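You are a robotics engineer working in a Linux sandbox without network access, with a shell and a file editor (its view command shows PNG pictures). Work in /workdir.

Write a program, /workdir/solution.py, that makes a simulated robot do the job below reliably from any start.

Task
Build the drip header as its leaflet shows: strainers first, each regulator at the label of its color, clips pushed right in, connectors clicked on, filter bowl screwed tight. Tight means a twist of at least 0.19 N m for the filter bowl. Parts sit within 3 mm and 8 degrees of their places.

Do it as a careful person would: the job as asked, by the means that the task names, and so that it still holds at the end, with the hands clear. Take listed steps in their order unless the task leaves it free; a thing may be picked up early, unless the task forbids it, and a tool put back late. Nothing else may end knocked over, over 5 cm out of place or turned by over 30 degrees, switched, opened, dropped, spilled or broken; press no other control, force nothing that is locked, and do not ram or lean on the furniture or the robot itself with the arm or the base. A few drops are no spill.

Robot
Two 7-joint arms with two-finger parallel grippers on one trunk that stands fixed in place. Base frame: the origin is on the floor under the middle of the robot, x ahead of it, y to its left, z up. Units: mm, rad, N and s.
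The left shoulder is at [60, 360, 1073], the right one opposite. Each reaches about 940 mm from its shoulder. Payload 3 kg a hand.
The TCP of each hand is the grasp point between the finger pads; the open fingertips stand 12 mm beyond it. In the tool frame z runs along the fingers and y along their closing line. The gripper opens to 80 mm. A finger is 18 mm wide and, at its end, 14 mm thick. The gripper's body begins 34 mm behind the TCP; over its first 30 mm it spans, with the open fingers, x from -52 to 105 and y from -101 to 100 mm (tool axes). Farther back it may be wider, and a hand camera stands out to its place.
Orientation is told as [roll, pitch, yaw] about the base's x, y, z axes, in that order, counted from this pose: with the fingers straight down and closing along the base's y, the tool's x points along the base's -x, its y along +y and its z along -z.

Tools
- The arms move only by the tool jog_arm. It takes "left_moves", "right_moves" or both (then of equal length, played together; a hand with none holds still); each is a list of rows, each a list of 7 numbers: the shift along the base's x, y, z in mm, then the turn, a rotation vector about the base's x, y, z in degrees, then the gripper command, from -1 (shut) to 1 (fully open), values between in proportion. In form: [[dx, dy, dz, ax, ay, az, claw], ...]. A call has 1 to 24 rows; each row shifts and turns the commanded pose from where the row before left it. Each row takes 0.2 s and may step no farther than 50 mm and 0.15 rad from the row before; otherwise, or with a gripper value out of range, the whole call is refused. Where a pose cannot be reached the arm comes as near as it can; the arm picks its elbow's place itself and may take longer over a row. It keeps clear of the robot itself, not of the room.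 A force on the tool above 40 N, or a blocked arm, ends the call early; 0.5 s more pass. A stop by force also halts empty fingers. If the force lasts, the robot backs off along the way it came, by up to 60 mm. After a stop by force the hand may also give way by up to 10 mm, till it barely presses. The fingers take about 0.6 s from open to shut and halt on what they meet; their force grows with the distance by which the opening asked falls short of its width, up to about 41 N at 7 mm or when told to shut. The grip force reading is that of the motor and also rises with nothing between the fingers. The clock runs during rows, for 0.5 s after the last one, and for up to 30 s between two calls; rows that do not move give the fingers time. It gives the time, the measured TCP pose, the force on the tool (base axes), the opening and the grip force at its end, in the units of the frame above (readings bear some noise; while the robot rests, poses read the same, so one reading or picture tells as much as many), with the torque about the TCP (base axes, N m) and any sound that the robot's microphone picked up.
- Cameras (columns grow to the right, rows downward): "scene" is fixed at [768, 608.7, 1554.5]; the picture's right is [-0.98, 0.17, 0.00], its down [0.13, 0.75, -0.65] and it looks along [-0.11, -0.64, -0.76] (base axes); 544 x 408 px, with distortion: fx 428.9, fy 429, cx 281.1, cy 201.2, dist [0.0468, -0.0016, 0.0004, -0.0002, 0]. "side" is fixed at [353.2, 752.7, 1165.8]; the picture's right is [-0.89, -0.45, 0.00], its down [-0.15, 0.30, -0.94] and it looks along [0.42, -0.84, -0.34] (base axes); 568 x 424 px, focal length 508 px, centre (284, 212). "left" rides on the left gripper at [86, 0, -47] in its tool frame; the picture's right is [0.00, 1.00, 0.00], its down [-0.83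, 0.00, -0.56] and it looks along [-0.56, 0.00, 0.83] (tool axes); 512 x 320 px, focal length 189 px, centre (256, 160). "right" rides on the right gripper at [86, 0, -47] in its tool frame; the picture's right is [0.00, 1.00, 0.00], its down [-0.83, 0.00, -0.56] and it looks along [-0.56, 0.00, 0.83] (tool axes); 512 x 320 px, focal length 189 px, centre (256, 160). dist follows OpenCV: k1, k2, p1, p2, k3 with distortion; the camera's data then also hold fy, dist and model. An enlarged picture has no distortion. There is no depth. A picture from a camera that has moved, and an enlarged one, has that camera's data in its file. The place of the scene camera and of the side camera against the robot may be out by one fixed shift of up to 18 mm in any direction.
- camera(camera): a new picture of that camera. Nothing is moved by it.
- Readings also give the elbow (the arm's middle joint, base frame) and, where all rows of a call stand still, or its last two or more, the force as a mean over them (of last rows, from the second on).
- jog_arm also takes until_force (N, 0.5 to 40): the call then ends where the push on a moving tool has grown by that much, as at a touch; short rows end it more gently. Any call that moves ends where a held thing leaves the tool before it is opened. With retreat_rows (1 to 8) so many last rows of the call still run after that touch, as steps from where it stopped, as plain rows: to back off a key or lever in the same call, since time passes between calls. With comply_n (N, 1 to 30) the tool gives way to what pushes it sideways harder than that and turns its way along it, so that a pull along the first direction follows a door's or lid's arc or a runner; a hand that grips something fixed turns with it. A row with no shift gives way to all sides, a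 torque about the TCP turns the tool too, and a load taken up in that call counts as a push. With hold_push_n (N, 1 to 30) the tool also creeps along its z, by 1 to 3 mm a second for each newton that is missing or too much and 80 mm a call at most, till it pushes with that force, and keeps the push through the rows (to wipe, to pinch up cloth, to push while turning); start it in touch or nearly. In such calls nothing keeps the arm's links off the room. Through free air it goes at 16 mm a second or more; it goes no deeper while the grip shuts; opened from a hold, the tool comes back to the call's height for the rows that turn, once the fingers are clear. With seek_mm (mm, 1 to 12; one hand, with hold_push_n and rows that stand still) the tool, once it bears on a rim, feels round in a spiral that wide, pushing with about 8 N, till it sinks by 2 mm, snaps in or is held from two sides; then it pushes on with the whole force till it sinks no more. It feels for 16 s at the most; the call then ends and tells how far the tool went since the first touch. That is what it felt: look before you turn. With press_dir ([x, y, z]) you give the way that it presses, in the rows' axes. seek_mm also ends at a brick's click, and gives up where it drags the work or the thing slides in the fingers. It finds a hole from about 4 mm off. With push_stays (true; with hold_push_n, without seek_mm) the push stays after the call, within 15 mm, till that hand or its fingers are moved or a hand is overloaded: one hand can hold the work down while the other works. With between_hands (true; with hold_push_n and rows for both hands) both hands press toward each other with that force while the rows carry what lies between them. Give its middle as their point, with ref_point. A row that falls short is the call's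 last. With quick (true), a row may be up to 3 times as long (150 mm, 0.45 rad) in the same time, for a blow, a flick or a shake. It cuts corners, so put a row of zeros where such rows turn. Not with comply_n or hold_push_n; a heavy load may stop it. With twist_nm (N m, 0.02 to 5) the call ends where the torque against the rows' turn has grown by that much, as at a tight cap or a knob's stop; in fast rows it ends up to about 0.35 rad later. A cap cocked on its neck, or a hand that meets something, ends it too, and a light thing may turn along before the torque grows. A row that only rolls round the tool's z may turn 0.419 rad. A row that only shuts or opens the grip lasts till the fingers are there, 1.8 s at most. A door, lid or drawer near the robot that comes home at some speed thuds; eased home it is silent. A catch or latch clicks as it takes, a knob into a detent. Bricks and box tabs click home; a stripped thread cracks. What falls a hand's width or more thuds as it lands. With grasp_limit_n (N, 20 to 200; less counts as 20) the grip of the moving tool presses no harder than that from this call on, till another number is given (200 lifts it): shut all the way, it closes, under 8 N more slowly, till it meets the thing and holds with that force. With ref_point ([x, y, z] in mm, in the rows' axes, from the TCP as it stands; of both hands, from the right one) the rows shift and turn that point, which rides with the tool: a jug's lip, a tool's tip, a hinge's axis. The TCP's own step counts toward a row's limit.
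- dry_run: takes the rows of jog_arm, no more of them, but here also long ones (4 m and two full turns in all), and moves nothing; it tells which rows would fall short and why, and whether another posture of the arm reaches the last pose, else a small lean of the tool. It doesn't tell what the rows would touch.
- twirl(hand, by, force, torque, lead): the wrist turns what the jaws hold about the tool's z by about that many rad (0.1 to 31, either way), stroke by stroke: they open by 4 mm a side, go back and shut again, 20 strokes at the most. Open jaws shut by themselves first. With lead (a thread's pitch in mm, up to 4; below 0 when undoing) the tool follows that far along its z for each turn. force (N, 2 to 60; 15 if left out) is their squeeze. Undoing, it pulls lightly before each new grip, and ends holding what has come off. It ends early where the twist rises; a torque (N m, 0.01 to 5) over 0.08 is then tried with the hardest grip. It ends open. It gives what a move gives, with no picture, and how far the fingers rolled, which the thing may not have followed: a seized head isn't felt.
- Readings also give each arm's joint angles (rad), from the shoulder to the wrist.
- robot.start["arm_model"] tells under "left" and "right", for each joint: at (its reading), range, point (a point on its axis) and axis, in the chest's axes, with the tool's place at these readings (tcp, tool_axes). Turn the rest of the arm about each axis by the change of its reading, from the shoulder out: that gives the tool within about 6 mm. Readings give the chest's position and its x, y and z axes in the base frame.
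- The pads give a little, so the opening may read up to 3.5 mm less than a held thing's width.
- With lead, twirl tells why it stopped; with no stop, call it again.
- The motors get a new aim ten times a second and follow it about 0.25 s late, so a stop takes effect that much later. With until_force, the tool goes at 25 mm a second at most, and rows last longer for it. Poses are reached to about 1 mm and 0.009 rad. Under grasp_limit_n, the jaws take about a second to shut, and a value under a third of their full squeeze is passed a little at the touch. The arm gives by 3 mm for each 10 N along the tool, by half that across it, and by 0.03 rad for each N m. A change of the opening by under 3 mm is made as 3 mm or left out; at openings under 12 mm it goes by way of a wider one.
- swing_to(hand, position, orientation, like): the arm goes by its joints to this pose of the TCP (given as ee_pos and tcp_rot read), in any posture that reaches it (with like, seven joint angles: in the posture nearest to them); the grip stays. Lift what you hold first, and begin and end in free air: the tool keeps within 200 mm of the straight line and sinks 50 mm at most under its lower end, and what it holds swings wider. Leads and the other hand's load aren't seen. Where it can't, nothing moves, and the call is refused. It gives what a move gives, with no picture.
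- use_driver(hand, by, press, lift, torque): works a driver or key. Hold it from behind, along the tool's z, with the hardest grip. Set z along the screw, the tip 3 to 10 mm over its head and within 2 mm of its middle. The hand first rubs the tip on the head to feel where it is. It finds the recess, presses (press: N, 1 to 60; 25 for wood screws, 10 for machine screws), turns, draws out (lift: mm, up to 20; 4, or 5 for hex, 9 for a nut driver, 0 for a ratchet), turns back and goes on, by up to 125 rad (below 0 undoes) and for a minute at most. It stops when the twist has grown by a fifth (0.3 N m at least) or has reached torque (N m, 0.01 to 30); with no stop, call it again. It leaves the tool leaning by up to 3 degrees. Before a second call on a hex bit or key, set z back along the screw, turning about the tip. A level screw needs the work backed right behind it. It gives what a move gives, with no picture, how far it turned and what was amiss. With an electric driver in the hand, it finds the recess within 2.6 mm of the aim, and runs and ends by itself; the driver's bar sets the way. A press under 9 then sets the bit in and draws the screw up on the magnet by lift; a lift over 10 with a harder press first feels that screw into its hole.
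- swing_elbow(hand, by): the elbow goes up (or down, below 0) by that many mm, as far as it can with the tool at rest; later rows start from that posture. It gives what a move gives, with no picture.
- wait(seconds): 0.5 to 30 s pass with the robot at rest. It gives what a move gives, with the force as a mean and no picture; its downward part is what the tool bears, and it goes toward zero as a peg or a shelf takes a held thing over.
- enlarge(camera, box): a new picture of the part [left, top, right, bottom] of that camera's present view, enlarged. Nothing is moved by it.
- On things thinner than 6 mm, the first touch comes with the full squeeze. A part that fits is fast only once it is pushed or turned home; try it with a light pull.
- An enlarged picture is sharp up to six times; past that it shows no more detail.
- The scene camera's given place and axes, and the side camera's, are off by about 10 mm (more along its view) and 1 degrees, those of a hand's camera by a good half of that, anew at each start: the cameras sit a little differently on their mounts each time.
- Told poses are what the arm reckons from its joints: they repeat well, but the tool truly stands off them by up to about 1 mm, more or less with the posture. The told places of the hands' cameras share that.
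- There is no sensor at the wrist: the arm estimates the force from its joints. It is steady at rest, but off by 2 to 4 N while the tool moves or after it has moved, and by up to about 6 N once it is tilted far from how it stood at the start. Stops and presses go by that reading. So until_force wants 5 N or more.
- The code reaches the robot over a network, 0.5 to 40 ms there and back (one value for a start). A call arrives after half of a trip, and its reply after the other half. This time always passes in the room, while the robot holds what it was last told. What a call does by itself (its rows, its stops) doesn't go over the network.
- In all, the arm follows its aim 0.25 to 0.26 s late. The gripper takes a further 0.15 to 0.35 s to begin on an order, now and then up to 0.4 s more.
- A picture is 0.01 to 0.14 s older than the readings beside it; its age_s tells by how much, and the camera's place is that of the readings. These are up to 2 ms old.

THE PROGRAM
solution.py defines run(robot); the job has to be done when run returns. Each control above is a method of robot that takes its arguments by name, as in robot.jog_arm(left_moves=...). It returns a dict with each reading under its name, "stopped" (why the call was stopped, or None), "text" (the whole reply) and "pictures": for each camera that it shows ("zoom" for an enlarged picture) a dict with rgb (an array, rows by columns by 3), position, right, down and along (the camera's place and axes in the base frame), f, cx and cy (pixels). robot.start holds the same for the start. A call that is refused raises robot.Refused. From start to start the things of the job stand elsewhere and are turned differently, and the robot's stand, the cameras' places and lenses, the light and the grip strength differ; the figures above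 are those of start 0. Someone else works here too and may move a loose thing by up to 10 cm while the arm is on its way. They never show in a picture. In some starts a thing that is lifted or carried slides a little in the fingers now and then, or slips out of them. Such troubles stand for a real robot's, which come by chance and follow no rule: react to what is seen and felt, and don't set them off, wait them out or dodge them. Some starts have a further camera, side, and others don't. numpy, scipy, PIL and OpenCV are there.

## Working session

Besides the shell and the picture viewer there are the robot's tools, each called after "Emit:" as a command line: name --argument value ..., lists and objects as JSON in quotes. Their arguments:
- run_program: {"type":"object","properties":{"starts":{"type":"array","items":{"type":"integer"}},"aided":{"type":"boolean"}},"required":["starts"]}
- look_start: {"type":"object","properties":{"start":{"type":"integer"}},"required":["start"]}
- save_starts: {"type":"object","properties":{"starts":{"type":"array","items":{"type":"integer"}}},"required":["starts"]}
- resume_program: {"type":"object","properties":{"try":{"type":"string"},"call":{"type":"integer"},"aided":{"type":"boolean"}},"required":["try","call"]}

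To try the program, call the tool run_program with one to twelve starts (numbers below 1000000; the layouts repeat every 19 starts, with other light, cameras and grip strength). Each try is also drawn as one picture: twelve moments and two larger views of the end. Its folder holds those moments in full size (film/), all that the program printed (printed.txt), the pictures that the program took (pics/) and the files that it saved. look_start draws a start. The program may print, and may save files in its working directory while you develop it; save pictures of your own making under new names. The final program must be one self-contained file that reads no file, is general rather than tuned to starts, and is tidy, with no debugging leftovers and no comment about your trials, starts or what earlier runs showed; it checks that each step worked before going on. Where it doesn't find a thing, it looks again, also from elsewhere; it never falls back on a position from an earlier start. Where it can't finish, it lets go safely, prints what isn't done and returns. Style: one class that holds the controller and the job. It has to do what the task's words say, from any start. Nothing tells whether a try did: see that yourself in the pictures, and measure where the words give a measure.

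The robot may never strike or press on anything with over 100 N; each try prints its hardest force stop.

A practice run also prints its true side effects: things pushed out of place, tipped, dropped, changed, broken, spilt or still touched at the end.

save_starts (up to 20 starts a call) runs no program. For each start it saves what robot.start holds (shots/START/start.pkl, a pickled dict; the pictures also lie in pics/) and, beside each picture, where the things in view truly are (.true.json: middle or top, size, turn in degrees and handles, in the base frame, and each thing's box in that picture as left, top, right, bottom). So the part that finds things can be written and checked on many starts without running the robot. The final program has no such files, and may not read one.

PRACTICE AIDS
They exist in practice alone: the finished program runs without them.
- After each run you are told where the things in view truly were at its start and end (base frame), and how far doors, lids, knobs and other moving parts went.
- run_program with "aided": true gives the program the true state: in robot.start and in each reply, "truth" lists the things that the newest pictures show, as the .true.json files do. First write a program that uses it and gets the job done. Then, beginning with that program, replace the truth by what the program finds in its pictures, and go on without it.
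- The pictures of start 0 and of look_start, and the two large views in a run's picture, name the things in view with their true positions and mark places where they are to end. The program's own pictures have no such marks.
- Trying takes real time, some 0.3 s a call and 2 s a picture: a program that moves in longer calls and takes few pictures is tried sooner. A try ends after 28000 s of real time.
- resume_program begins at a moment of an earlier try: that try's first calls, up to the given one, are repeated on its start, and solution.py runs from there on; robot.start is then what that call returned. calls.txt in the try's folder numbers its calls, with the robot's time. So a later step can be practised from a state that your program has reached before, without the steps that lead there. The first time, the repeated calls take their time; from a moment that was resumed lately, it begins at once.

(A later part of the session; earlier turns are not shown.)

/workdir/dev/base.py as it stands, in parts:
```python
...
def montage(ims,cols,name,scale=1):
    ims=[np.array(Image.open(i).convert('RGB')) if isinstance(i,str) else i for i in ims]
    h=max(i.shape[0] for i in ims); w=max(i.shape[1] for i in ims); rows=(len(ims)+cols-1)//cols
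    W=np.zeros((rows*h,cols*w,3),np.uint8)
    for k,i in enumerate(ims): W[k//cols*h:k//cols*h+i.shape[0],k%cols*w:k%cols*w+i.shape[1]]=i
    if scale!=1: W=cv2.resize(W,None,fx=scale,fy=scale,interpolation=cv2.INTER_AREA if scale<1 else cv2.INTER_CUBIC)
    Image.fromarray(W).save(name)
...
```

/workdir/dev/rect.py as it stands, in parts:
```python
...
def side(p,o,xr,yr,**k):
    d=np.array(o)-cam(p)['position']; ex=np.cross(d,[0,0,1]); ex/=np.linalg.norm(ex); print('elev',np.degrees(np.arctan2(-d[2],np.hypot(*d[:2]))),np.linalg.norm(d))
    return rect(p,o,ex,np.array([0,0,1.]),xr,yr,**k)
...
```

```bash
cd /workdir; cat dev/fit1.py; cat summ.txt | head -60; cat solution.py
```

```text
import sys; from geo import *
L=pickle.load(open('/workdir/runs/005_start0/log.pkl','rb'))
L+=pickle.load(open('/workdir/runs/006_start0/log.pkl','rb'))
H=[l for l in L if l['tag']=='hdr' and l['f']>300 and l['cam']==sys.argv[2]]
for p in H: p['im']=cv2.GaussianBlur(p['rgb'].astype(np.float32),(0,0),.7)
mode=sys.argv[1]
G0=dict(x=775,y=-5,yaw=0,zb=758,zs=828,pitch=66,ro=17.3,ri=11.5,lx0=-60.5,lx1=-38,lw=28.4,fy=91.6,zp=824,rp=7.6,rb=27.4,zf=792,rt=19.6,zt=808.7,c0=0,c1=0,c2=-10 if sys.argv[2]=='left' else 0,c3=0,c4=0,c5=0,df=0)
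N=list(G0)
def cam(p,g):
    if mode=='A':
        P,R=p['poses'][p['cam']]; C=np.c_[[0,1,0],[-.8277,0,-.5612],[-.5612,0,.8277]]; pos=P+R@[86,0,-47]; Rc=R@C
    else:
        pos=p['position']; Rc=np.c_[p['right'],p['down'],p['along']]
    pos=pos+Rc@[g['c0'],g['c1'],g['c2']]; Rc=Rc@rv(np.radians([g['c3'],g['c4'],g['c5']]))
    return dict(position=pos,right=Rc[:,0],down=Rc[:,1],along=Rc[:,2],f=p['f']*(1+g['df']/100),cx=p['cx'],cy=p['cy'])
def pts(g,c):
    R=rv([0,0,np.radians(g['yaw'])]); o=np.array([g['x'],g['y'],0]); cb=R.T@(c['position']-o); E=[]
    for k in range(4):
        y=-k*g['pitch']; z=g['zb']; q=[[g['lx0'],y-g['lw'],z],[g['lx1'],y-g['lw'],z],[g['lx1'],y+g['lw'],z],[g['lx0'],y+g['lw'],z]]
        E+=[seg(q[i],q[(i+1)%4],[4,10][i%2]) for i in range(4)]
        E+=[circle([0,y,g['zs']],g['ro']),circle([0,y,g['zs']],g['ri'])]
    E+=[circle([0,g['fy'],g['zp']],g['rp']),circle([0,g['fy'],g['zf']],g['rb']),circle([0,g['fy'],g['zt']],g['rt'])]
    P=np.vstack([e[0] for e in E]);T=np.vstack([e[1] for e in E])
    return P@R.T+o,T@R.T,P,cb
def vis(g,P,cb):
    d=cb-P; d/=np.linalg.norm(d,axis=1)[:,None]; S=P[:,None]+np.arange(1,100,1.5)[None,:,None]*d[:,None]; hid=np.zeros(S.shape[:2],bool)
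    for y,r,z in [(-k*g['pitch'],g['ro'],g['zs']) for k in range(4)]+[(g['fy'],g['rp']+1,g['zp']),(g['fy'],g['rb'],g['zf']),(g['fy'],g['rt'],g['zt'])]:
        hid|=(np.hypot(S[...,0],S[...,1]-y)<r)&(S[...,2]<z)
    return ~hid.any(1)
g=dict(G0)
for it,rmm in enumerate([6,6,5,4,4,3,3,2,2,1.5,1.5,1,1,1]):
    obs=[]
    for p in H:
        c=cam(p,g); P,T,Pb,cb=pts(g,c); uv=proj(c,P); tg=proj(c,P+.1*T)-uv; tg/=np.linalg.norm(tg,axis=1)[:,None]; n=np.c_[-tg[:,1],tg[:,0]]
        dep=(P-c['position'])@c['along']; ok=vis(g,Pb,cb)&(uv>3).all(1)&(uv<[509,317]).all(1)&(dep>10)
        sc=c['f']/np.median(dep[ok]); off,st=edges(p['im'],uv,n,max(2,round(rmm*sc))); ok&=st>4
        obs.append((ok,(uv+off[:,None]*n)[ok],n[ok],c['f']/dep[ok]))
    free=['x','y','c0','c1','c2','c3','c4','c5','zb','zs'] if it<3 else N[:-1]
    def res(v,split=False):
        gg=dict(g,**dict(zip(free,v))); r=[]
        for p,(ok,t,n,sc) in zip(H,obs):
            c=cam(p,gg); r.append(((proj(c,pts(gg,c)[0][ok])-t)*n).sum(1)/sc)
        return r if split else np.concatenate(r)
    v=np.array([g[k] for k in free],float)
    for _ in range(4):
        r=res(v); J=np.stack([(res(v+1e-3*e)-r)/1e-3 for e in np.eye(len(v))],1); w=1/(1+(r/(rmm/3))**2)
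        v=v-np.linalg.solve(J.T@(w[:,None]*J)+1e-3*np.eye(len(v)),J.T@(w*r))
    g.update(zip(free,v))
print(mode,{k:round(float(x),2) for k,x in g.items()}); print('med',np.median(np.abs(res(v))),np.array([np.median(np.abs(r)) for r in res(v,True)]))
pickle.dump(g,open(f'cal_{mode}_{sys.argv[2]}.pkl','wb'))
== 0 ['scene', 'right', 'left', 'side'] [567.5, 182.9, 1094.6] [510.4, -301.5, 1018.3] [-0.0, -0.0, 1073.0] [ 768.   608.7 1554.5]
    blue flow regulator [723.0, -382.0, 781.0] [30.0, 30.0, 74.0] -90.0 0 [744.0, 818.0] 
    filter screen [725.0, 282.0, 770.0] [30.0, 29.0, 60.0] -137.0 0 [740.0, 800.0] 
    green flow regulator [877.0, -457.0, 777.0] [30.0, 30.0, 74.0] -88.0 0 [740.0, 814.0] 
    hose connector [613.0, -266.0, 753.0] [27.0, 26.0, 44.0] 15.0 90 [740.0, 766.0] 
    hose connector [634.0, -339.0, 753.0] [27.0, 26.0, 44.0] 130.0 90 [740.0, 766.0] 
    hose connector [707.0, -256.0, 753.0] [27.0, 26.0, 44.0] 77.0 90 [740.0, 766.0] 
    locking clip [592.0, 121.0, 749.0] [25.0, 57.0, 18.0] -57.0 0 [740.0, 758.0] 
    locking clip [599.0, 5.0, 749.0] [25.0, 57.0, 18.0] -123.0 0 [740.0, 758.0] 
    locking clip [615.0, -186.0, 749.0] [25.0, 57.0, 18.0] 68.0 0 [740.0, 758.0] 
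    locking clip [618.0, -90.0, 749.0] [25.0, 57.0, 18.0] 16.0 0 [740.0, 758.0] 
    mesh strainer [607.0, 186.0, 769.0] [20.0, 19.0, 58.0] 81.0 0 [740.0, 798.0] 
    mesh strainer [621.0, 308.0, 769.0] [20.0, 19.0, 58.0] -49.0 0 [740.0, 798.0] 
    mesh strainer [653.0, 240.0, 769.0] [20.0, 19.0, 58.0] 64.0 0 [740.0, 798.0] 
    mesh strainer [715.0, 183.0, 769.0] [20.0, 19.0, 58.0] -63.0 0 [740.0, 798.0] 
    red flow regulator [723.0, -318.0, 781.0] [30.0, 30.0, 74.0] -90.0 0 [744.0, 818.0] 
    yellow flow regulator [787.0, -318.0, 781.0] [30.0, 30.0, 74.0] -90.0 0 [744.0, 818.0] 
== 1 ['scene', 'right', 'left', 'side'] [642.8, 227.8, 1117.4] [625.6, -251.0, 1123.2] [-0.1, 0.1, 1072.9] [ 423.4  686.4 1369.5]
    blue flow regulator [773.0, -332.0, 781.0] [30.0, 30.0, 74.0] -90.0 0 [744.0, 818.0] 
    filter screen [651.0, 231.0, 770.0] [30.0, 29.0, 60.0] -72.0 0 [740.0, 800.0] 
    green flow regulator [694.0, -417.0, 777.0] [30.0, 30.0, 74.0] 55.0 0 [740.0, 814.0] 
    hose connector [646.0, -170.0, 753.0] [27.0, 26.0, 44.0] -40.0 90 [740.0, 766.0] 
    hose connector [649.0, -239.0, 753.0] [27.0, 26.0, 44.0] 160.0 90 [740.0, 766.0] 
    hose connector [703.0, -218.0, 762.0] [27.0, 26.0, 44.0] -90.0 0 [740.0, 784.0] 
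    locking clip [686.0, -95.0, 749.0] [25.0, 57.0, 18.0] -75.0 0 [740.0, 758.0] 
    locking clip [686.0, 130.0, 749.0] [25.0, 57.0, 18.0] 125.0 0 [740.0, 758.0] 
    locking clip [692.0, 14.0, 749.0] [25.0, 57.0, 18.0] 155.0 0 [740.0, 758.0] 
    locking clip [749.0, -120.0, 749.0] [25.0, 57.0, 18.0] 9.0 0 [740.0, 758.0] 
    mesh strainer [624.0, 98.0, 769.0] [20.0, 19.0, 58.0] 1.0 0 [740.0, 798.0] 
    mesh strainer [677.0, 372.0, 769.0] [20.0, 19.0, 58.0] 46.0 0 [740.0, 798.0] 
    mesh strainer [704.0, 239.0, 769.0] [20.0, 19.0, 58.0] -93.0 0 [740.0, 798.0] 
    mesh strainer [722.0, 291.0, 769.0] [20.0, 19.0, 58.0] 138.0 0 [740.0, 798.0] 
    red flow regulator [773.0, -268.0, 781.0] [30.0, 30.0, 74.0] -90.0 0 [744.0, 818.0] 
    yellow flow regulator [903.0, -243.0, 777.0] [30.0, 30.0, 74.0] 121.0 0 [740.0, 814.0] 
== 2 ['scene', 'right', 'left', 'side'] [482.9, 273.4, 1080.9] [541.3, -157.8, 1083.8] [-0.0, -0.1, 1073.1] [ 308.1  803.5 1432.6]
    blue flow regulator [833.0, -281.0, 777.0] [30.0, 30.0, 74.0] 171.0 0 [740.0, 814.0] 
    filter screen [584.0, 371.0, 770.0] [30.0, 29.0, 60.0] -116.0 0 [740.0, 800.0] 
    green flow regulator [881.0, -188.0, 777.0] [30.0, 30.0, 74.0] 70.0 0 [740.0, 814.0] 
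    hose connector [604.0, -170.0, 753.0] [27.0, 26.0, 44.0] 157.0 90 [740.0, 766.0] 
    hose connector [645.0, -92.0, 753.0] [27.0, 26.0, 44.0] -120.0 90 [740.0, 766.0] 
    hose connector [661.0, -238.0, 753.0] [27.0, 26.0, 44.0] 16.0 90 [740.0, 766.0] 
    locking clip [571.0, 199.0, 749.0] [25.0, 57.0, 18.0] -6.0 0 [740.0, 758.0] 
    locking clip [636.0, -9.0, 749.0] [25.0, 57.0, 18.0] 77.0 0 [740.0, 758.0] 
    locking clip [648.0, 64.0, 749.0] [25.0, 57.0, 18.0] -96.0 0 [740.0, 758.0] 
    locking clip [669.0, 175.0, 749.0] [25.0, 57.0, 18.0] -45.0 0 [740.0, 758.0] 
    mesh strainer [573.0, 259.0, 769.0] [20.0, 19.0, 58.0] -92.0 0 [740.0, 798.0] 
    mesh strainer [645.0, 552.0, 769.0] [20.0, 19.0, 58.0] 107.0 0 [740.0, 798.0] 
    mesh strainer [661.0, 253.0, 769.0] [20.0, 19.0, 58.0] 113.0 0 [740.0, 798.0] 
    mesh strainer [670.0, 430.0, 769.0] [20.0, 19.0, 58.0] -8.0 0 [740.0, 798.0] 
    red flow regulator [716.0, -111.0, 777.0] [30.0, 30.0, 74.0] 164.0 0 [740.0, 814.0] 
    yellow flow regulator [787.0, -168.0, 781.0] [30.0, 30.0, 74.0] -90.0 0 [744.0, 818.0] 
== 3 ['scene', 'right', 'left', 'side'] [408.2, 47.4, 1113.5] [435.3, -412.1, 1045.5] [-0.2, 0.2, 1073.0] [ 563.2  590.2 1489.5]
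    blue flow regulator [723.0, -432.0, 781.0] [30.0, 30.0, 74.0] -90.0 0 [744.0, 818.0] 
    filter screen [679.0, -50.0, 770.0] [30.0, 29.0, 60.0] -3.0 0 [740.0, 800.0] 
    green flow regulator [830.0, -415.0, 777.0] [30.0, 30.0, 74.0] 43.0 0 [740.0, 814.0] 
    hose connector [581.0, -370.0, 753.0] [27.0, 26.0, 44.0] -131.0 90 [740.0, 766.0] 
    hose connector [648.0, -343.0, 753.0] [27.0, 26.0, 44.0] 107.0 90 [740.0, 766.0] 
    hose connector [681.0, -253.0, 753.0] [27.0, 26.0, 44.0] 7.0 90 [740.0, 766.0] 
    locking clip [595.0, -198.0, 749.0] [25.0, 57.0, 18.0] -104.0 0 [740.0, 758.0] 
    locking clip [614.0, -72.0, 749.0] [25.0, 57.0, 18.0] 16.0 0 [740.0, 758.0] 
import sys; sys.path.insert(0,'/workdir/dev')
from base import *
def run(robot):
    d=Dev(robot); h='left'; d.claw[h]=-1
    def turn(deg,dz=0,n=None,**k):
        n=n or int(np.ceil(abs(deg)/7.5)); return d.jog(h,[[0,0,dz/n,0,0,deg/n,d.claw[h]]]*n,**k)
    d.grip(h,62); d.line(h,[775,85,864]); ns=0
    for i in range(14):
        d.grip(h,62); turn(60); d.line(h,[775,85,864],tool(-10,60,False)); d.line(h,[775,85,864],tool(-10,60,False)); d.grip(h,0); T0=d.st[h+'_wrist_torque'];z0=d.pose(h)[0][2]
        r=turn(-60,-.5,n=16,twist_nm=.45); print(i,z0,r[h+'_ee_pos'],r[h+'_tcp_rot'],r[h+'_force'],T0,r[h+'_wrist_torque'],r[h+'_opening'],r['stopped'],[l for l in r['text'].split('\n') if 'heard' in l])
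        if i%3==0 or r['stopped']: d.pic(h,[775,85,800],3)
        if r['stopped']:
            ns+=1
            if ns==2: break
    for i in range(12):
        r=turn(-2,n=1); print(r[h+'_tcp_rot'][2],r[h+'_wrist_torque'],r[h+'_force'],[l for l in r['text'].split('\n') if 'heard' in l])
    montage([l['rgb'] for l in d.log],4,'a.png',.8)
    d.save()
```

View /workdir/start0/pics/000_scene.png

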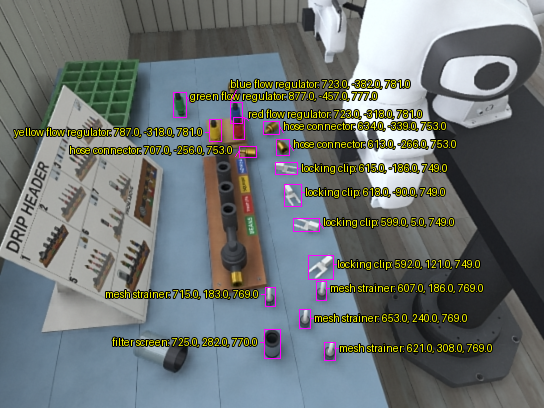

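```bash
cd /workdir; cat > /tmp/m.py <<'E'
import sys; sys.path.insert(0,'/workdir/dev')
from base import *
ims=[pickle.load(open(f'shots/{i}/start.pkl','rb'))['pictures']['scene']['rgb'] for i in range(19)]
montage(ims[1:10],3,'/tmp/a.png'); montage(ims[10:],3,'/tmp/b.png')
s=pickle.load(open('shots/3/start.pkl','rb'))
print({k:(v if k not in('pictures','text','arm_model') else None) for k,v in s.items()})
print({k:{a:b for a,b in v.items() if a!='rgb'} for k,v in s['pictures'].items()})
print(s['arm_model'])
print(s['text'])
E
python3 /tmp/m.py; python3 -c "import numpy,scipy,cv2,sys;print(numpy.__version__,scipy.__version__,cv2.__version__,sys.version)"
```

```text
{'stopped': None, 'text': None, 'time': 0.0, 'left_ee_pos': [408.2, 47.4, 1113.5], 'left_tcp_rot': [0.0, 0.0, 0.0], 'left_force': [0.0, 0.0, 0.0], 'left_wrist_torque': [0.0, 0.0, 0.0], 'left_opening': 80.1, 'left_finger_force': 0.1, 'left_joint angles': [0.155, -0.316, 0.527, 2.251, 0.171, 1.169, 0.595], 'left_elbow': [23.9, 324.0, 1396.0], 'right_ee_pos': [435.3, -412.1, 1045.5], 'right_tcp_rot': [0.002, 0.0, 0.0], 'right_force': [0.0, 0.0, 0.0], 'right_wrist_torque': [0.0, 0.0, 0.0], 'right_opening': 80.1, 'right_finger_force': 0.0, 'right_joint angles': [-0.143, -0.492, 0.005, 2.634, 0.003, 1.002, -0.14], 'right_elbow': [-16.1, -349.0, 1390.1], 'chest position': [-0.2, 0.2, 1073.0], 'chest axes': [[1.0, 0.0, 0.0], [0.0, 1.0, 0.0], [0.0, 0.0, 1.0]], 'pictures': None, 'arm_model': None}
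{'scene': {'position': array([ 563.2,  590.2, 1489.5]), 'right': array([-0.98, -0.18,  0.  ]), 'down': array([-0.12,  0.67, -0.73]), 'along': array([ 0.13, -0.72, -0.68]), 'f': 460.1, 'cx': 281.1, 'cy': 201.2, 'fy': 460.2, 'dist': array([ 0.05, -0.  ,  0.  , -0.  ,  0.  ]), 'model': 'radial', 'age_s': 0.105}, 'right': {'position': array([ 349.3, -412.5, 1093.8]), 'right': array([0., 1., 0.]), 'down': array([ 0.83, -0.  ,  0.56]), 'along': array([ 0.56,  0.  , -0.83]), 'f': 189.1, 'cx': 256.0, 'cy': 160.0, 'age_s': 0.021}, 'left': {'position': array([ 321.2,   47.1, 1161.4]), 'right': array([-0.,  1.,  0.]), 'down': array([0.83, 0.  , 0.56]), 'along': array([ 0.56,  0.  , -0.83]), 'f': 189.1, 'cx': 256.0, 'cy': 160.0, 'age_s': 0.028}, 'side': {'position': array([  79.2, -849.7, 1093.8]), 'right': array([ 0.8, -0.6,  0. ]), 'down': array([-0.14, -0.19, -0.97]), 'along': array([ 0.58,  0.78, -0.24]), 'f': 574.9, 'cx': 284.0, 'cy': 212.0, 'age_s': 0.085}}
{'left': {'at': [0.15586, -0.31538, 0.52622, 2.252, 0.17034, 1.17024, 0.59428], 'range': [[-2.86234, 2.86234], [-1.72788, 1.72788], [-2.86234, 2.86234], [0.10472, 3.03687], [-2.86234, 2.86234], [-0.57596, 3.12414], [-3.64774, 2.07694]], 'point': [[60.0, 360.0, 0.0], [60.0, 360.0, 0.0], [-36.8, 375.2, 300.4], [23.7, 323.8, 322.5], [335.3, 96.7, 247.5], [335.3, 96.7, 247.5], [408.2, 47.5, 140.5]], 'axis': [[0.0, 0.0, -1.0], [0.1553, 0.9879, 0.0], [0.3065, -0.0482, -0.9507], [0.606, 0.7801, 0.1558], [-0.7632, 0.5149, 0.3903], [0.5592, 0.829, -0.0002], [0.0004, -0.0001, 1.0]], 'slides': [False, False, False, False, False, False, False], 'tcp': [408.2, 47.5, 40.5], 'tool_axes': [[-1.0, -0.0008, 0.0004], [-0.0008, 1.0, 0.0001], [-0.0004, 0.0001, -1.0]]}, 'right': {'at': [-0.14312, -0.49271, 0.00524, 2.63353, 0.00401, 1.00164, -0.1398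], 'range': [[-2.86234, 2.86234], [-1.72788, 1.72788], [-2.86234, 2.86234], [0.10472, 3.03687], [-2.86234, 2.86234], [-0.57596, 3.12414], [-3.64774, 2.07694]], 'point': [[60.0, -360.0, 0.0], [60.0, -360.0, 0.0], [-87.9, -338.7, 278.4], [-15.9, -348.6, 317.4], [348.3, -399.8, 179.6], [348.3, -399.8, 179.6], [435.4, -412.0, 72.6]], 'axis': [[0.0, 0.0, 1.0], [0.1426, 0.9898, 0.0], [-0.4681, 0.0675, 0.8811], [0.1381, 0.9904, -0.0025], [0.8336, -0.1176, -0.5397], [0.1403, 0.9901, 0.001], [-0.0007, 0.0011, -1.0]], 'slides': [False, False, False, False, False, False, False], 'tcp': [435.3, -411.9, -27.4], 'tool_axes': [[-1.0, 0.0009, 0.0007], [0.0009, 1.0, 0.0011], [-0.0007, 0.0011, -1.0]]}}
time: 0.0
left_ee_pos: [408.2, 47.4, 1113.5]
left_tcp_rot: [0.0, 0.0, 0.0]
left_force: [0.0, 0.0, 0.0]
left_wrist_torque: [0.0, 0.0, 0.0]
left_opening: 80.1
left_finger_force: 0.1
left_joint angles: [0.155, -0.316, 0.527, 2.251, 0.171, 1.169, 0.595]
left_elbow: [23.9, 324.0, 1396.0]
right_ee_pos: [435.3, -412.1, 1045.5]
right_tcp_rot: [0.002, 0.0, 0.0]
right_force: [0.0, 0.0, 0.0]
right_wrist_torque: [0.0, 0.0, 0.0]
right_opening: 80.1
right_finger_force: 0.0
right_joint angles: [-0.143, -0.492, 0.005, 2.634, 0.003, 1.002, -0.14]
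right_elbow: [-16.1, -349.0, 1390.1]
chest position: [-0.2, 0.2, 1073.0]
chest axes: [[1.0, 0.0, 0.0], [0.0, 1.0, 0.0], [0.0, 0.0, 1.0]]
2.3.5 1.16.1 4.12.0 3.13.15 (main, Aug  5 2026, 12:25:43) [GCC 15.3.0]
```

View /tmp/a.png

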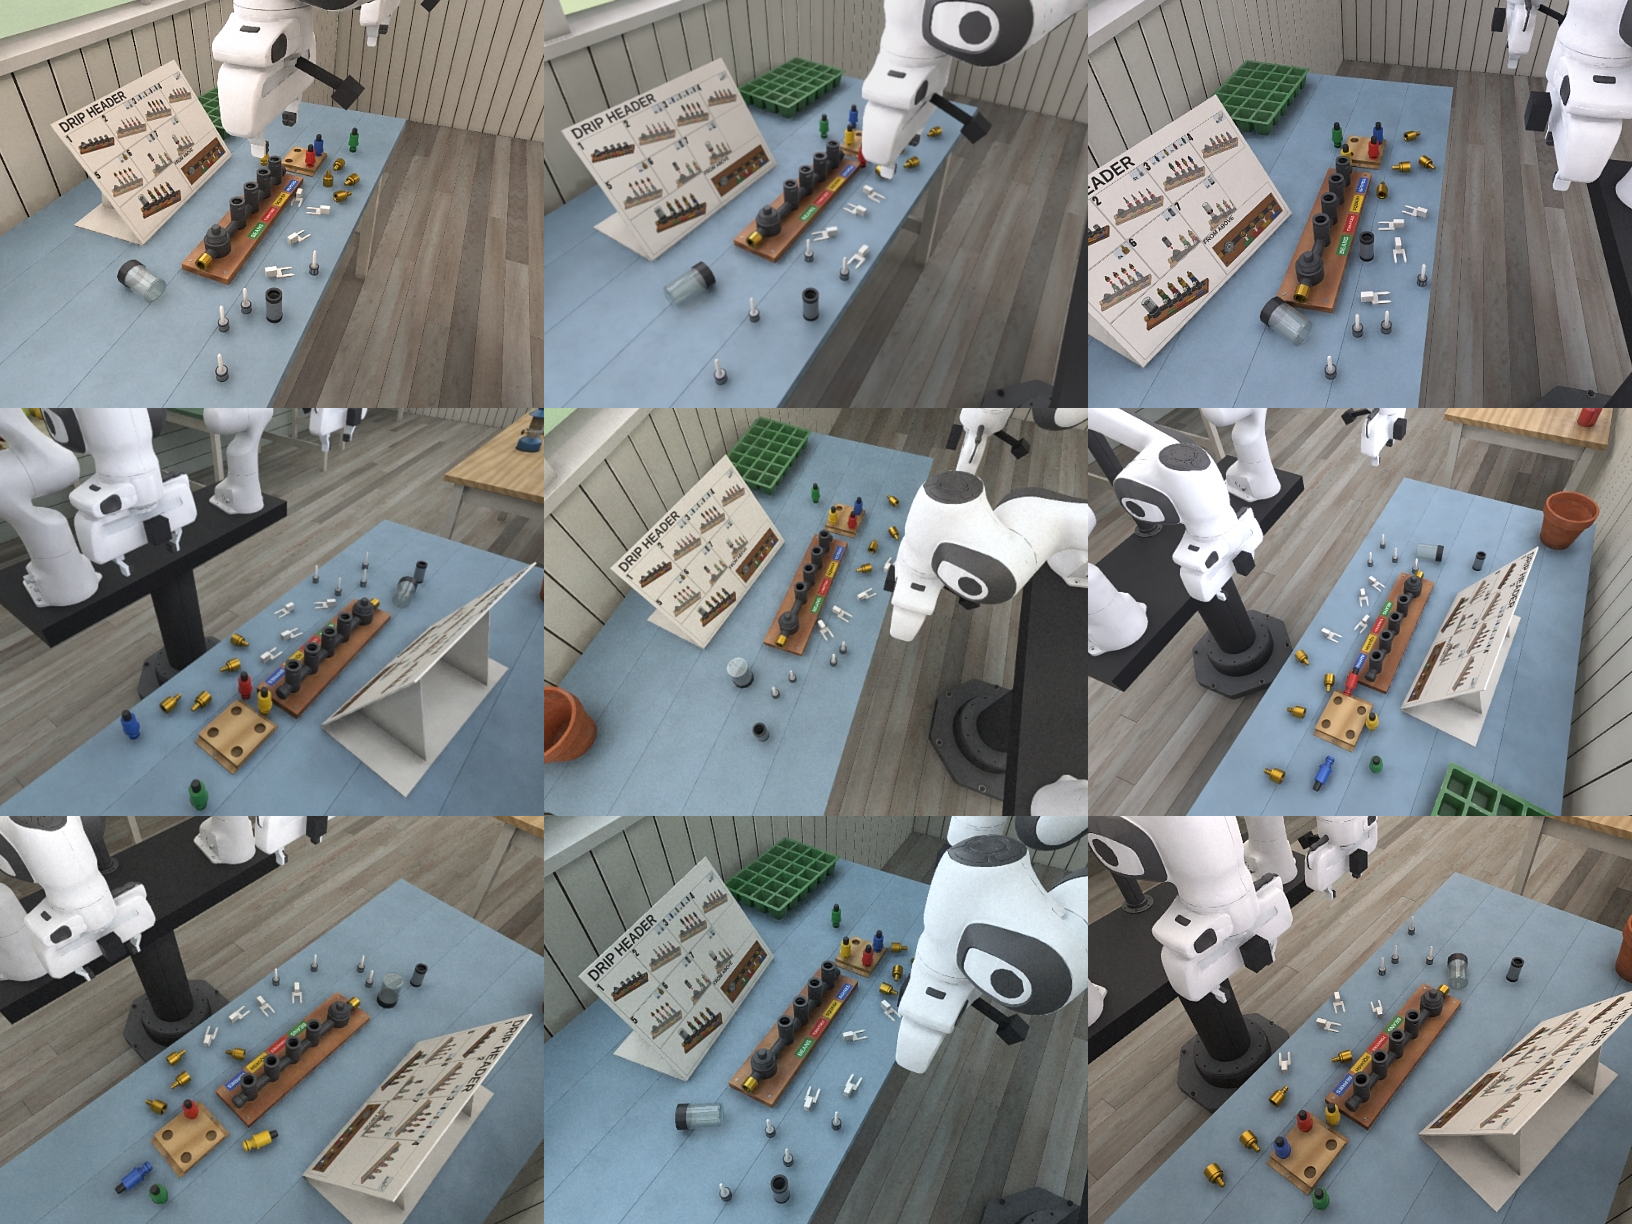

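View /tmp/b.png

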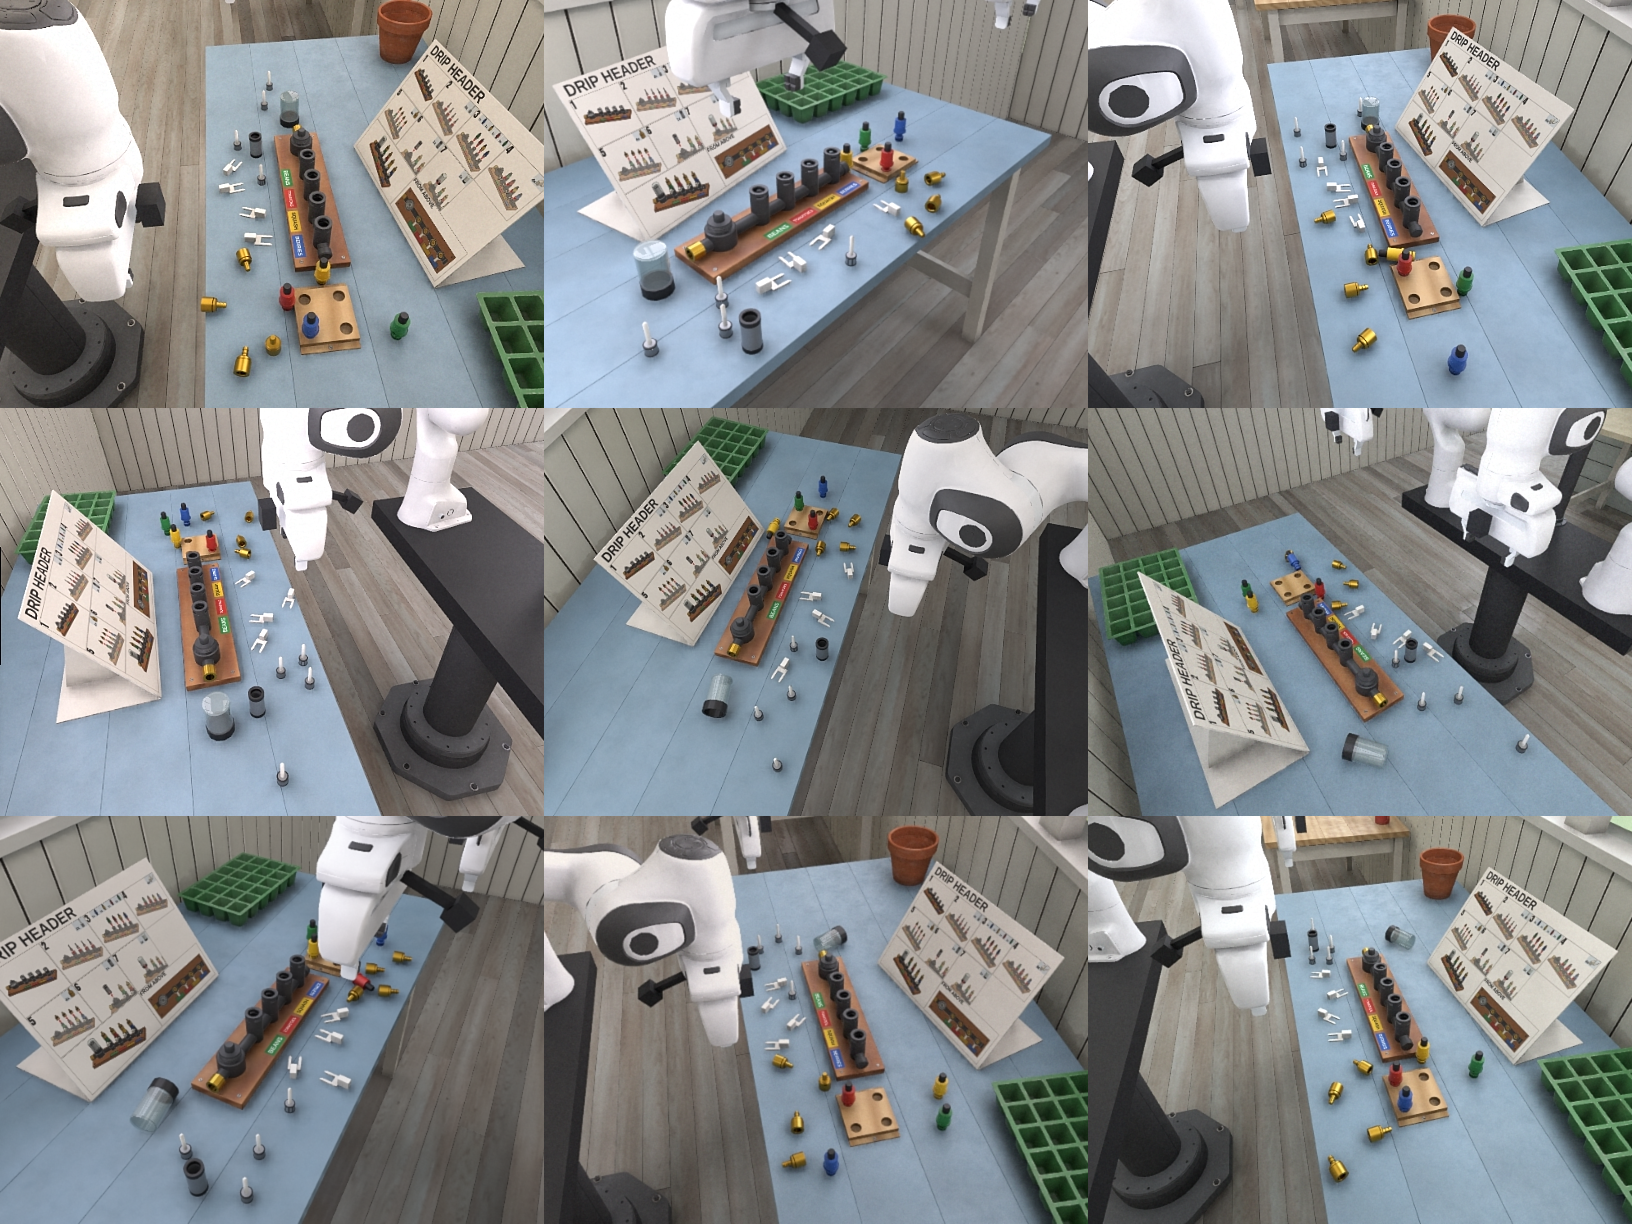

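```bash
mkdir -p /workdir/src; cd /workdir/src; df -h /workdir | tail -1
cat > p1_geometry.py <<'E'
"""Builds the drip header: strainers, regulators, clips, connectors, filter screen, bowl.

Lengths are in mm. A pose is a 4 x 4 matrix in the base frame. The z axis of a round part
runs from its foot to its top; the y axis of a clip runs from its handle to its tips.
"""
from itertools import product
from types import SimpleNamespace as Record

import cv2
import numpy as np
from scipy.spatial import ConvexHull
from scipy.spatial.transform import Rotation


# ---------------------------------------------------------------- poses

def rotated(vector):
    """The pose, or poses, of a turn about the origin by a rotation vector."""
    vector = np.array(vector, float)
    pose = np.zeros(vector.shape[:-1] + (4, 4))
    pose[..., :3, :3] = Rotation.from_rotvec(vector).as_matrix()
    pose[..., 3, 3] = 1
    return pose


def turned(axis, degrees):
    return rotated(np.multiply.outer(np.radians(degrees), np.eye(3)["xyz".index(axis)]))


def shifted(x=0.0, y=0.0, z=0.0):
    shift = np.stack(np.broadcast_arrays(x, y, z), -1)
    pose = np.tile(np.eye(4), shift.shape[:-1] + (1, 1))
    pose[..., :3, 3] = shift
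    return pose


def inverted(pose):
    return np.linalg.inv(pose)


def placed(pose, points):
    """Points of a thing's own frame in the frame that its pose, or poses, are told in."""
    return points @ np.swapaxes(pose[..., :3, :3], -1, -2) + pose[..., None, :3, 3]


def difference(start, end):
    """The shift and the rotation vector that lead from one pose to another."""
    turn = end[..., :3, :3] @ np.swapaxes(start[..., :3, :3], -1, -2)
    return end[..., :3, 3] - start[..., :3, 3], Rotation.from_matrix(turn).as_rotvec()


def nudged(pose, twist, pivot):
    """The pose after a shift (twist[:3]) and a turn (twist[3:]) about a pivot."""
    motion = rotated(twist[..., 3:])
    motion[..., :3, 3] = twist[..., :3] + pivot - motion[..., :3, :3] @ pivot
    return motion @ pose


def leaning(azimuth, tilt, side=1):
    """Fingers that lean from straight down toward an azimuth; side 1 has the camera ahead."""
    return turned("z", azimuth) @ turned("y", -tilt) @ np.diag([side, -side, -1.0, 1.0])


def unit(vectors):
    return vectors / (np.linalg.norm(vectors, axis=-1, keepdims=True) + 1e-9)


# ---------------------------------------------------------------- arms

EASY_POSTURE = np.array([0, 0.4, 0, 1.6, 0, 1.3, -0.8])
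POSTURE_SPREAD = np.array([1.2, 0.7, 0.3, 0.8, 1.2, 1.2, 2.8])
POSTURE_WEIGHT = np.array([0, 0, 0.6, 0, 0.3, 0, 0])


def arm_model(start, hand):
    """An arm's joint axes, with a table of postures from which to solve for a pose."""
    told, chest = start["arm_model"][hand], np.eye(4)
    chest[:3, :3], chest[:3, 3] = np.transpose(start["chest axes"]), start["chest position"]
    tool = shifted(*told["tcp"])
    tool[:3, :3] = Rotation.from_matrix(np.transpose(told["tool_axes"])).as_matrix()
    arm = Record(zero=np.array(told["at"]), limits=np.transpose(told["range"]), tool=chest @ tool,
                 points=placed(chest, np.array(told["point"])),
                 axes=unit(np.array(told["axis"])) @ chest[:3, :3].T)
    arm.postures = EASY_POSTURE + POSTURE_SPREAD * np.random.default_rng(0).uniform(-1, 1, (6000, 7))
    arm.keys = pose_keys(forward(arm, arm.postures)[0])
    return arm


def pose_keys(poses):
    wrist = poses[:, :3, 3] - 200 * poses[:, :3, 2]
    return np.hstack([wrist / 400, poses[:, :3, 0], poses[:, :3, 2]]).astype(np.float32)


def forward(arm, postures):
    """For each posture: the tool's pose, a point on each joint's axis and that axis."""
    link, points, axes = np.tile(np.eye(4), (len(postures), 1, 1)), [], []
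    for point, axis, angle in zip(arm.points, arm.axes, (postures - arm.zero).T):
        points.append(link[:, :3, :3] @ point + link[:, :3, 3])
        axes.append(link[:, :3, :3] @ axis)
        joint = rotated(np.outer(angle, axis))
        joint[:, :3, 3] = point - joint[:, :3, :3] @ point
        link = link @ joint
    return link @ arm.tool, np.stack(points, 1), np.stack(axes, 1)


def inverse(arm, poses):
    """Postures for the tool's poses, and the strain of each: infinite where out of reach."""
    nearness = pose_keys(poses) @ arm.keys.T - 0.5 * (arm.keys ** 2).sum(1)
    postures = arm.postures[nearness.argmax(1)]
    low, high = arm.limits[0] + 0.1, arm.limits[1] - 0.1
    low[3] = 0.62
    for step in range(40):
        tool, points, axes = forward(arm, postures)
        shift, turn = difference(tool, poses)
        error = np.hstack([shift / 300, turn])
        size = np.linalg.norm(error, axis=1, keepdims=True)
        slopes = np.concatenate([np.cross(axes, tool[:, None, :3, 3] - points) / 300, axes], 2)
        crowding = np.maximum(low + 0.35 - postures, 0) - np.maximum(postures - high + 0.35, 0)
        pull = (POSTURE_WEIGHT * (EASY_POSTURE - postures) + crowding) * (0.5 if step < 28 else 0)
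        wanted = error / np.maximum(1, size / 0.4) - (pull[:, None] @ slopes)[:, 0]
        normal = np.swapaxes(slopes, 1, 2) @ slopes + 1e-3 * np.eye(6)
        change = pull + (slopes @ np.linalg.solve(normal, wanted[..., None]))[..., 0]
        postures = np.clip(postures + np.clip(change, -0.4, 0.4), low, high)
    strain = (POSTURE_WEIGHT * (postures - EASY_POSTURE) ** 2 + 40 * crowding ** 2).sum(1)
    return postures, np.where(size[:, 0] < 2e-3, strain, np.inf)
E
cat > /tmp/t1.py <<'E'
import sys,time,pickle; sys.path.insert(0,'/workdir/src')
from p1_geometry import *
np.set_printoptions(precision=2,suppress=True,linewidth=160)
s=pickle.load(open('/workdir/shots/0/start.pkl','rb'))
for h,sg in(('left',1),('right',-1)):
    a=arm_model(s,h)
    P=np.array([shifted(x,sg*y,z)@leaning(az*sg,t,sd) for x,y,z,az,t,sd in [(735,100,953,0,34,1),(575,480,953,0,34,1),(875,45,845,-20,45,1),(875,45,875,-20,60,-1),(842,45,833,0,30,1),(842,45,833,0,45,1),(650,200,757,180,30,1),(650,200,757,90,30,1),(650,200,757,-90,30,1),(430,500,1070,0,10,1),(875,135,865,-65,60,-1),(875,135,865,-65,45,1)]])
    q,c=inverse(a,P); print(np.c_[q,c])
P=np.array([shifted(*np.random.uniform([550,-400,760],[850,100,900]))@leaning(np.random.uniform(-180,180),np.random.uniform(0,70),np.random.choice([-1,1])) for i in range(2000)])
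t=time.time(); q,c=inverse(a,P); print(time.time()-t,np.isfinite(c).mean())
E
python3 /tmp/t1.py
```

```text
/dev/vda        252G  1.6G   80G   2% /
[[ 0.6   0.5  -0.26  1.89 -0.44  0.23 -2.34  0.1 ]
 [-0.13  0.06  0.04  2.48  1.3   0.05  1.77  1.34]
 [ 0.38  1.17 -0.02  1.13 -0.02  0.06 -3.09  0.  ]
 [ 0.41  1.17 -0.08  1.2  -0.03 -0.27  0.11  0.87]
 [ 0.5   1.09 -0.16  1.16 -0.19  0.44 -2.53  0.03]
 [ 0.69  1.12 -0.45  1.3  -0.27  0.09 -2.26  0.14]
 [ 0.2   0.94  0.04  1.41  0.09  1.3   0.19  0.  ]
 [ 0.56  0.8  -0.21  1.76 -0.44  0.86 -0.84  0.08]
 [-0.14  0.75  0.34  1.95  0.64  0.5   1.11  0.19]
 [-0.16 -0.57 -0.22  2.66 -0.07  0.87 -3.45  2.84]
 [-0.13  1.15  0.51  1.12  0.9   0.6  -1.84  0.4 ]
 [-0.01  1.11  0.34  1.08  0.62  0.64  1.65  0.22]]
[[ 0.6   0.5  -0.26  1.89 -0.44  0.23 -2.34  0.1 ]
 [-0.13  0.06  0.04  2.48  1.3   0.05  1.77  1.33]
 [ 0.38  1.17 -0.02  1.13 -0.02  0.06 -3.09  0.  ]
 [ 0.41  1.17 -0.08  1.2  -0.03 -0.27  0.11  0.87]
 [ 0.5   1.09 -0.16  1.16 -0.19  0.44 -2.53  0.03]
 [ 0.69  1.12 -0.45  1.3  -0.27  0.09 -2.26  0.14]
 [ 0.2   0.95  0.04  1.41  0.09  1.3   0.19  0.  ]
 [ 0.56  0.8  -0.21  1.76 -0.44  0.86 -0.84  0.08]
 [-0.14  0.75  0.34  1.95  0.64  0.5   1.11  0.19]
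 [-0.16 -0.57 -0.22  2.66 -0.07  0.87 -3.45  2.84]
 [-0.13  1.15  0.51  1.12  0.9   0.61 -1.84  0.4 ]
 [-0.01  1.11  0.34  1.08  0.62  0.64  1.65  0.21]]
0.6101293563842773 0.6665
```

```bash
cd /workdir/src
cat > p2_shapes.py <<'E'


# ---------------------------------------------------------------- shapes

FACETS = 16


def solid(corners, colour):
    """A convex piece: its corners, bounding planes, faces and sharp edges."""
    corners = np.array(corners, float)
    hull = ConvexHull(corners)
    planes = np.unique(hull.equations.round(4), axis=0)
    edges = [corners[np.delete(hull.simplices[face], corner)]
             for (face, corner), other in np.ndenumerate(hull.neighbors)
             if face < other and hull.equations[face, :3] @ hull.equations[other, :3] < 0.85]
    return Record(corners=corners, planes=planes, colour=colour, edges=edges, barrel=None,
                  faces=corners[hull.simplices], normals=hull.equations[:, :3])


def block(xs, ys, zs, colour):
    return solid(list(product(xs, ys, zs)), colour)


def ring(radius, z, count):
    angles = np.arange(count) * 2 * np.pi / count
    return np.c_[radius * np.cos(angles), radius * np.sin(angles), np.full(count, z)]


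def lathed(*sections, frame=np.eye(4)):
    """Round pieces about a frame's z axis, from rows of z0, z1, r0, r1 and colour."""
    pieces = []
    for z0, z1, r0, r1, colour in sections:
        piece = solid(placed(frame, np.r_[ring(r0, z0, FACETS), ring(r1, z1, FACETS)]), colour)
        piece.edges, piece.barrel = [], (frame, z0, z1, r0, r1)
        pieces.append(piece)
    return pieces


def stroke(start, end, spacing):
    """Points along a line, each followed by the line's direction."""
    count = max(1, round(np.linalg.norm(end - start) / spacing))
    points = start + np.outer((np.arange(count) + 0.5) / count, end - start)
    return np.c_[points, np.tile(unit(end - start), (count, 1))]


def shape(pieces, spacing):
    """A union of pieces, with samples of its skin and of the edges that show from any side."""
    planes = np.tile([0, 0, 0, -1.0], (len(pieces), max(len(p.planes) for p in pieces), 1))
    skin, colours, edges = [], [], []
    for index, piece in enumerate(pieces):
        planes[index, :len(piece.planes)] = piece.planes
        sides = piece.faces[:, 1:] - piece.faces[:, :1]
        areas = np.cumsum(np.linalg.norm(np.cross(sides[:, 0], sides[:, 1]), axis=1) / 2)
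        face = np.searchsorted(areas, np.arange(spacing ** 2 / 2, areas[-1], spacing ** 2))
        shares = np.outer(np.arange(1, len(face) + 1), [0.7549, 0.5698]) % 1
        shares = np.where(shares.sum(1, keepdims=True) > 1, 1 - shares, shares)
        points = piece.faces[face, 0] + np.einsum("ni,nij->nj", shares, sides[face])
        skin.append(np.c_[points, piece.normals[face]])
        colours += [piece.colour] * len(face)
        edges += [stroke(start, end, 0.7 * spacing) for start, end in piece.edges]
        if piece.barrel:
            frame, z0, z1, r0, r1 = piece.barrel
            for radius, z in ((r0, z0), (r1, z1)):
                rim = placed(frame, ring(radius, z, 24))
                edges.append(np.c_[rim, unit(np.roll(rim, 1, 0) - np.roll(rim, -1, 0))])
    skin, edges = np.vstack(skin), np.vstack(edges)
    probes = skin[:, :3] + 0.05 * skin[:, 3:]
    bare = ((planes[..., :3] @ probes.T + planes[..., 3:]).max(1) > 0).all(0)
    edges = edges[np.unique(edges[:, :3].round(1), axis=0, return_index=True)[1]]
    return Record(pieces=pieces, planes=planes, spacing=spacing, edges=edges,
                  points=skin[bare, :3], normals=skin[bare, 3:], colours=np.array(colours)[bare],
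                  corners=np.vstack([piece.corners for piece in pieces]))


def hull_points(body):
    return np.r_[body.points, body.edges[:, :3], body.corners]


def slab(*levels):
    """A piece of the hand, from rows of z and the extents in x and y there."""
    return solid([(x, y, z) for z, xs, ys in levels for x in xs for y in ys], "white")


FINGER = shape([slab((12, (-9, 9), (0, 14)), (-10, (-9, 9), (0, 15))),
                slab((-10, (-9, 9), (0, 17)), (-22, (-11, 11), (0, 27)), (-36, (-11, 11), (0, 27)))], 3.5)
PALM = shape([slab((-34, (-20, 20), (-102, 102)), (-100, (-32, 32), (-102, 102))),
              slab((-45, (-53, -20), (-17, 17)), (-82, (-53, -20), (-17, 17))),
              slab((-42, (75, 110), (-15, 15)), (-76, (75, 110), (-15, 15))),
              slab((-58, (80, 100), (-8, 8)), (-125, (10, 40), (-8, 8))),
              *lathed((-250, -100, 60, 52, "white"))], 8)


def hand_points(opening):
    finger = hull_points(FINGER) + (0, opening / 2, 0)
    return np.r_[finger, finger * (1, -1, 1), PALM.points, PALM.edges[:, :3]]
E
cat > p9_job.py <<'E'


# ---------------------------------------------------------------- the job

SIDES = {"left": 1, "right": -1}
BENCH = 740.0
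MAP_ORIGIN, MAP_SIZE = np.array([400, -750]), (800, 1500)


class DripHeaderJob:
    """The controller of both arms, and the job that they do."""

    def __init__(self, robot):
        self.robot = robot
        self.readings = dict(robot.start)
        self.arms = {hand: arm_model(robot.start, hand) for hand in SIDES}
        self.claws = {hand: robot.start[hand + "_opening"] / 40 - 1 for hand in SIDES}
        self.bench = BENCH

    # ------------------------------------------------------------ motion

    def tool(self, hand):
        pose = shifted(*self.readings[hand + "_ee_pos"])
        pose[:3, :3] = Rotation.from_euler("xyz", self.readings[hand + "_tcp_rot"]).as_matrix()
        return pose @ leaning(0, 0, -1)

    def rows(self, hand, poses, step, turn):
        """Rows for jog_arm that lead through the poses, at most step mm and turn rad each."""
        poses = np.array([self.tool(hand), *poses])
        shifts, turns = difference(poses[:-1], poses[1:])
        lengths = np.maximum(np.linalg.norm(shifts, axis=1) / step, np.linalg.norm(turns, axis=1) / turn)
        marks = np.r_[0, np.cumsum(lengths + 1e-6)]
        stops = np.linspace(0, marks[-1], int(np.ceil(marks[-1])) + 1)
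        leg = np.clip(np.searchsorted(marks, stops) - 1, 0, len(lengths) - 1)
        share = ((stops - marks[leg]) / np.diff(marks)[leg])[:, None]
        path = rotated(share * turns[leg]) @ poses[leg]
        path[:, :3, 3] = poses[leg, :3, 3] + share * shifts[leg]
        shifts, turns = difference(path[:-1], path[1:])
        return np.c_[shifts, np.degrees(turns), np.full(len(shifts), np.clip(self.claws[hand], -1, 1))].tolist()

    def jog(self, hand, rows, **options):
        """Plays rows; returns why they were stopped, if they were."""
        for first in range(0, len(rows), 24):
            self.readings.update(self.robot.jog_arm(**{hand + "_moves": rows[first:first + 24]}, **options))
            if self.readings["stopped"]:
                break
        return self.readings["stopped"]

    def rest(self, hand, count=1):
        return [[0.0] * 6 + [float(np.clip(self.claws[hand], -1, 1))]] * count

    def move(self, hand, *poses, step=45):
        return self.jog(hand, self.rows(hand, poses, step, 0.14) + self.rest(hand))

    def travel(self, hand, goal):
        arm = self.arms[hand]
        posture, strain = inverse(arm, goal[None])
        path = forward(arm, np.linspace(self.readings[hand + "_joint angles"], posture[0], 50))[0]
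        path[0], path[-1] = self.tool(hand), goal
        path[:, 2, 3] = np.linspace(path[0, 2, 3], path[-1, 2, 3])
        lowest = placed(path, hand_points(80))[..., 2].min(1)
        path[:, 2, 3] = np.maximum(path[:, 2, 3], (path[:, 2, 3] + self.bench + 130 - lowest).max())
        self.move(hand, *path, goal)
        return posture[0]

    def look(self, hand, box=(64, 0, 448, 240)):
        picture = self.robot.enlarge(camera=hand, box=[float(v) for v in box])["pictures"]["zoom"]
        return Record(hand=hand, tool=self.tool(hand), rgb=picture["rgb"], f=picture["f"],
                      centre=np.array([picture["cx"], picture["cy"]]))
E
cat > /workdir/dev/build.sh <<'E'
cat /workdir/src/p[1-9]_*.py > /workdir/dev/job.py
E
sh /workdir/dev/build.sh
cat > /workdir/solution.py <<'E'
import sys,pickle; sys.path.insert(0,'/workdir/dev')
from job import *
np.set_printoptions(precision=2,suppress=True,linewidth=160)
def run(robot):
    j=DripHeaderJob(robot); views=[]
    def go(h,P):
        q=j.travel(h,P); s,t=difference(j.tool(h),P); print(h,P[:3,3],s,t,q,np.array(j.readings[h+'_joint angles']),j.readings['stopped'],j.readings['time'])
    park={h:shifted(430,520*s,1060)@leaning(0,20,-1) for h,s in SIDES.items()}
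    for h in SIDES: go(h,park[h])
    print(robot.dry_run(left_moves=[[100,0,0,0,0,0,1],[500,0,0,0,0,0,1]]))
    print(robot.dry_run(left_moves=[[100,0,0,0,0,0,1]]))
    for h,s in SIDES.items():
        for x,y in[(620,470),(780,470),(780,290),(780,100),(620,100),(620,290)]:
            go(h,shifted(x-45,s*y,953)@leaning(0,34)); views.append(vars(j.look(h)))
        go(h,park[h])
    pickle.dump(views,open('views.pkl','wb'))
    rng=np.random.default_rng(0)
    for h,s in SIDES.items():
        n=0
        while n<12:
            P=shifted(*rng.uniform([600,-100 if s>0 else -450,900],[850,450 if s>0 else 100,950]))@leaning(rng.uniform(-120,120),rng.uniform(10,60),rng.choice([-1,1]))
            if inverse(j.arms[h],P[None])[1][0]<2: n+=1; go(h,P)
        go(h,park[h])
E
```

```text
(no output)
```

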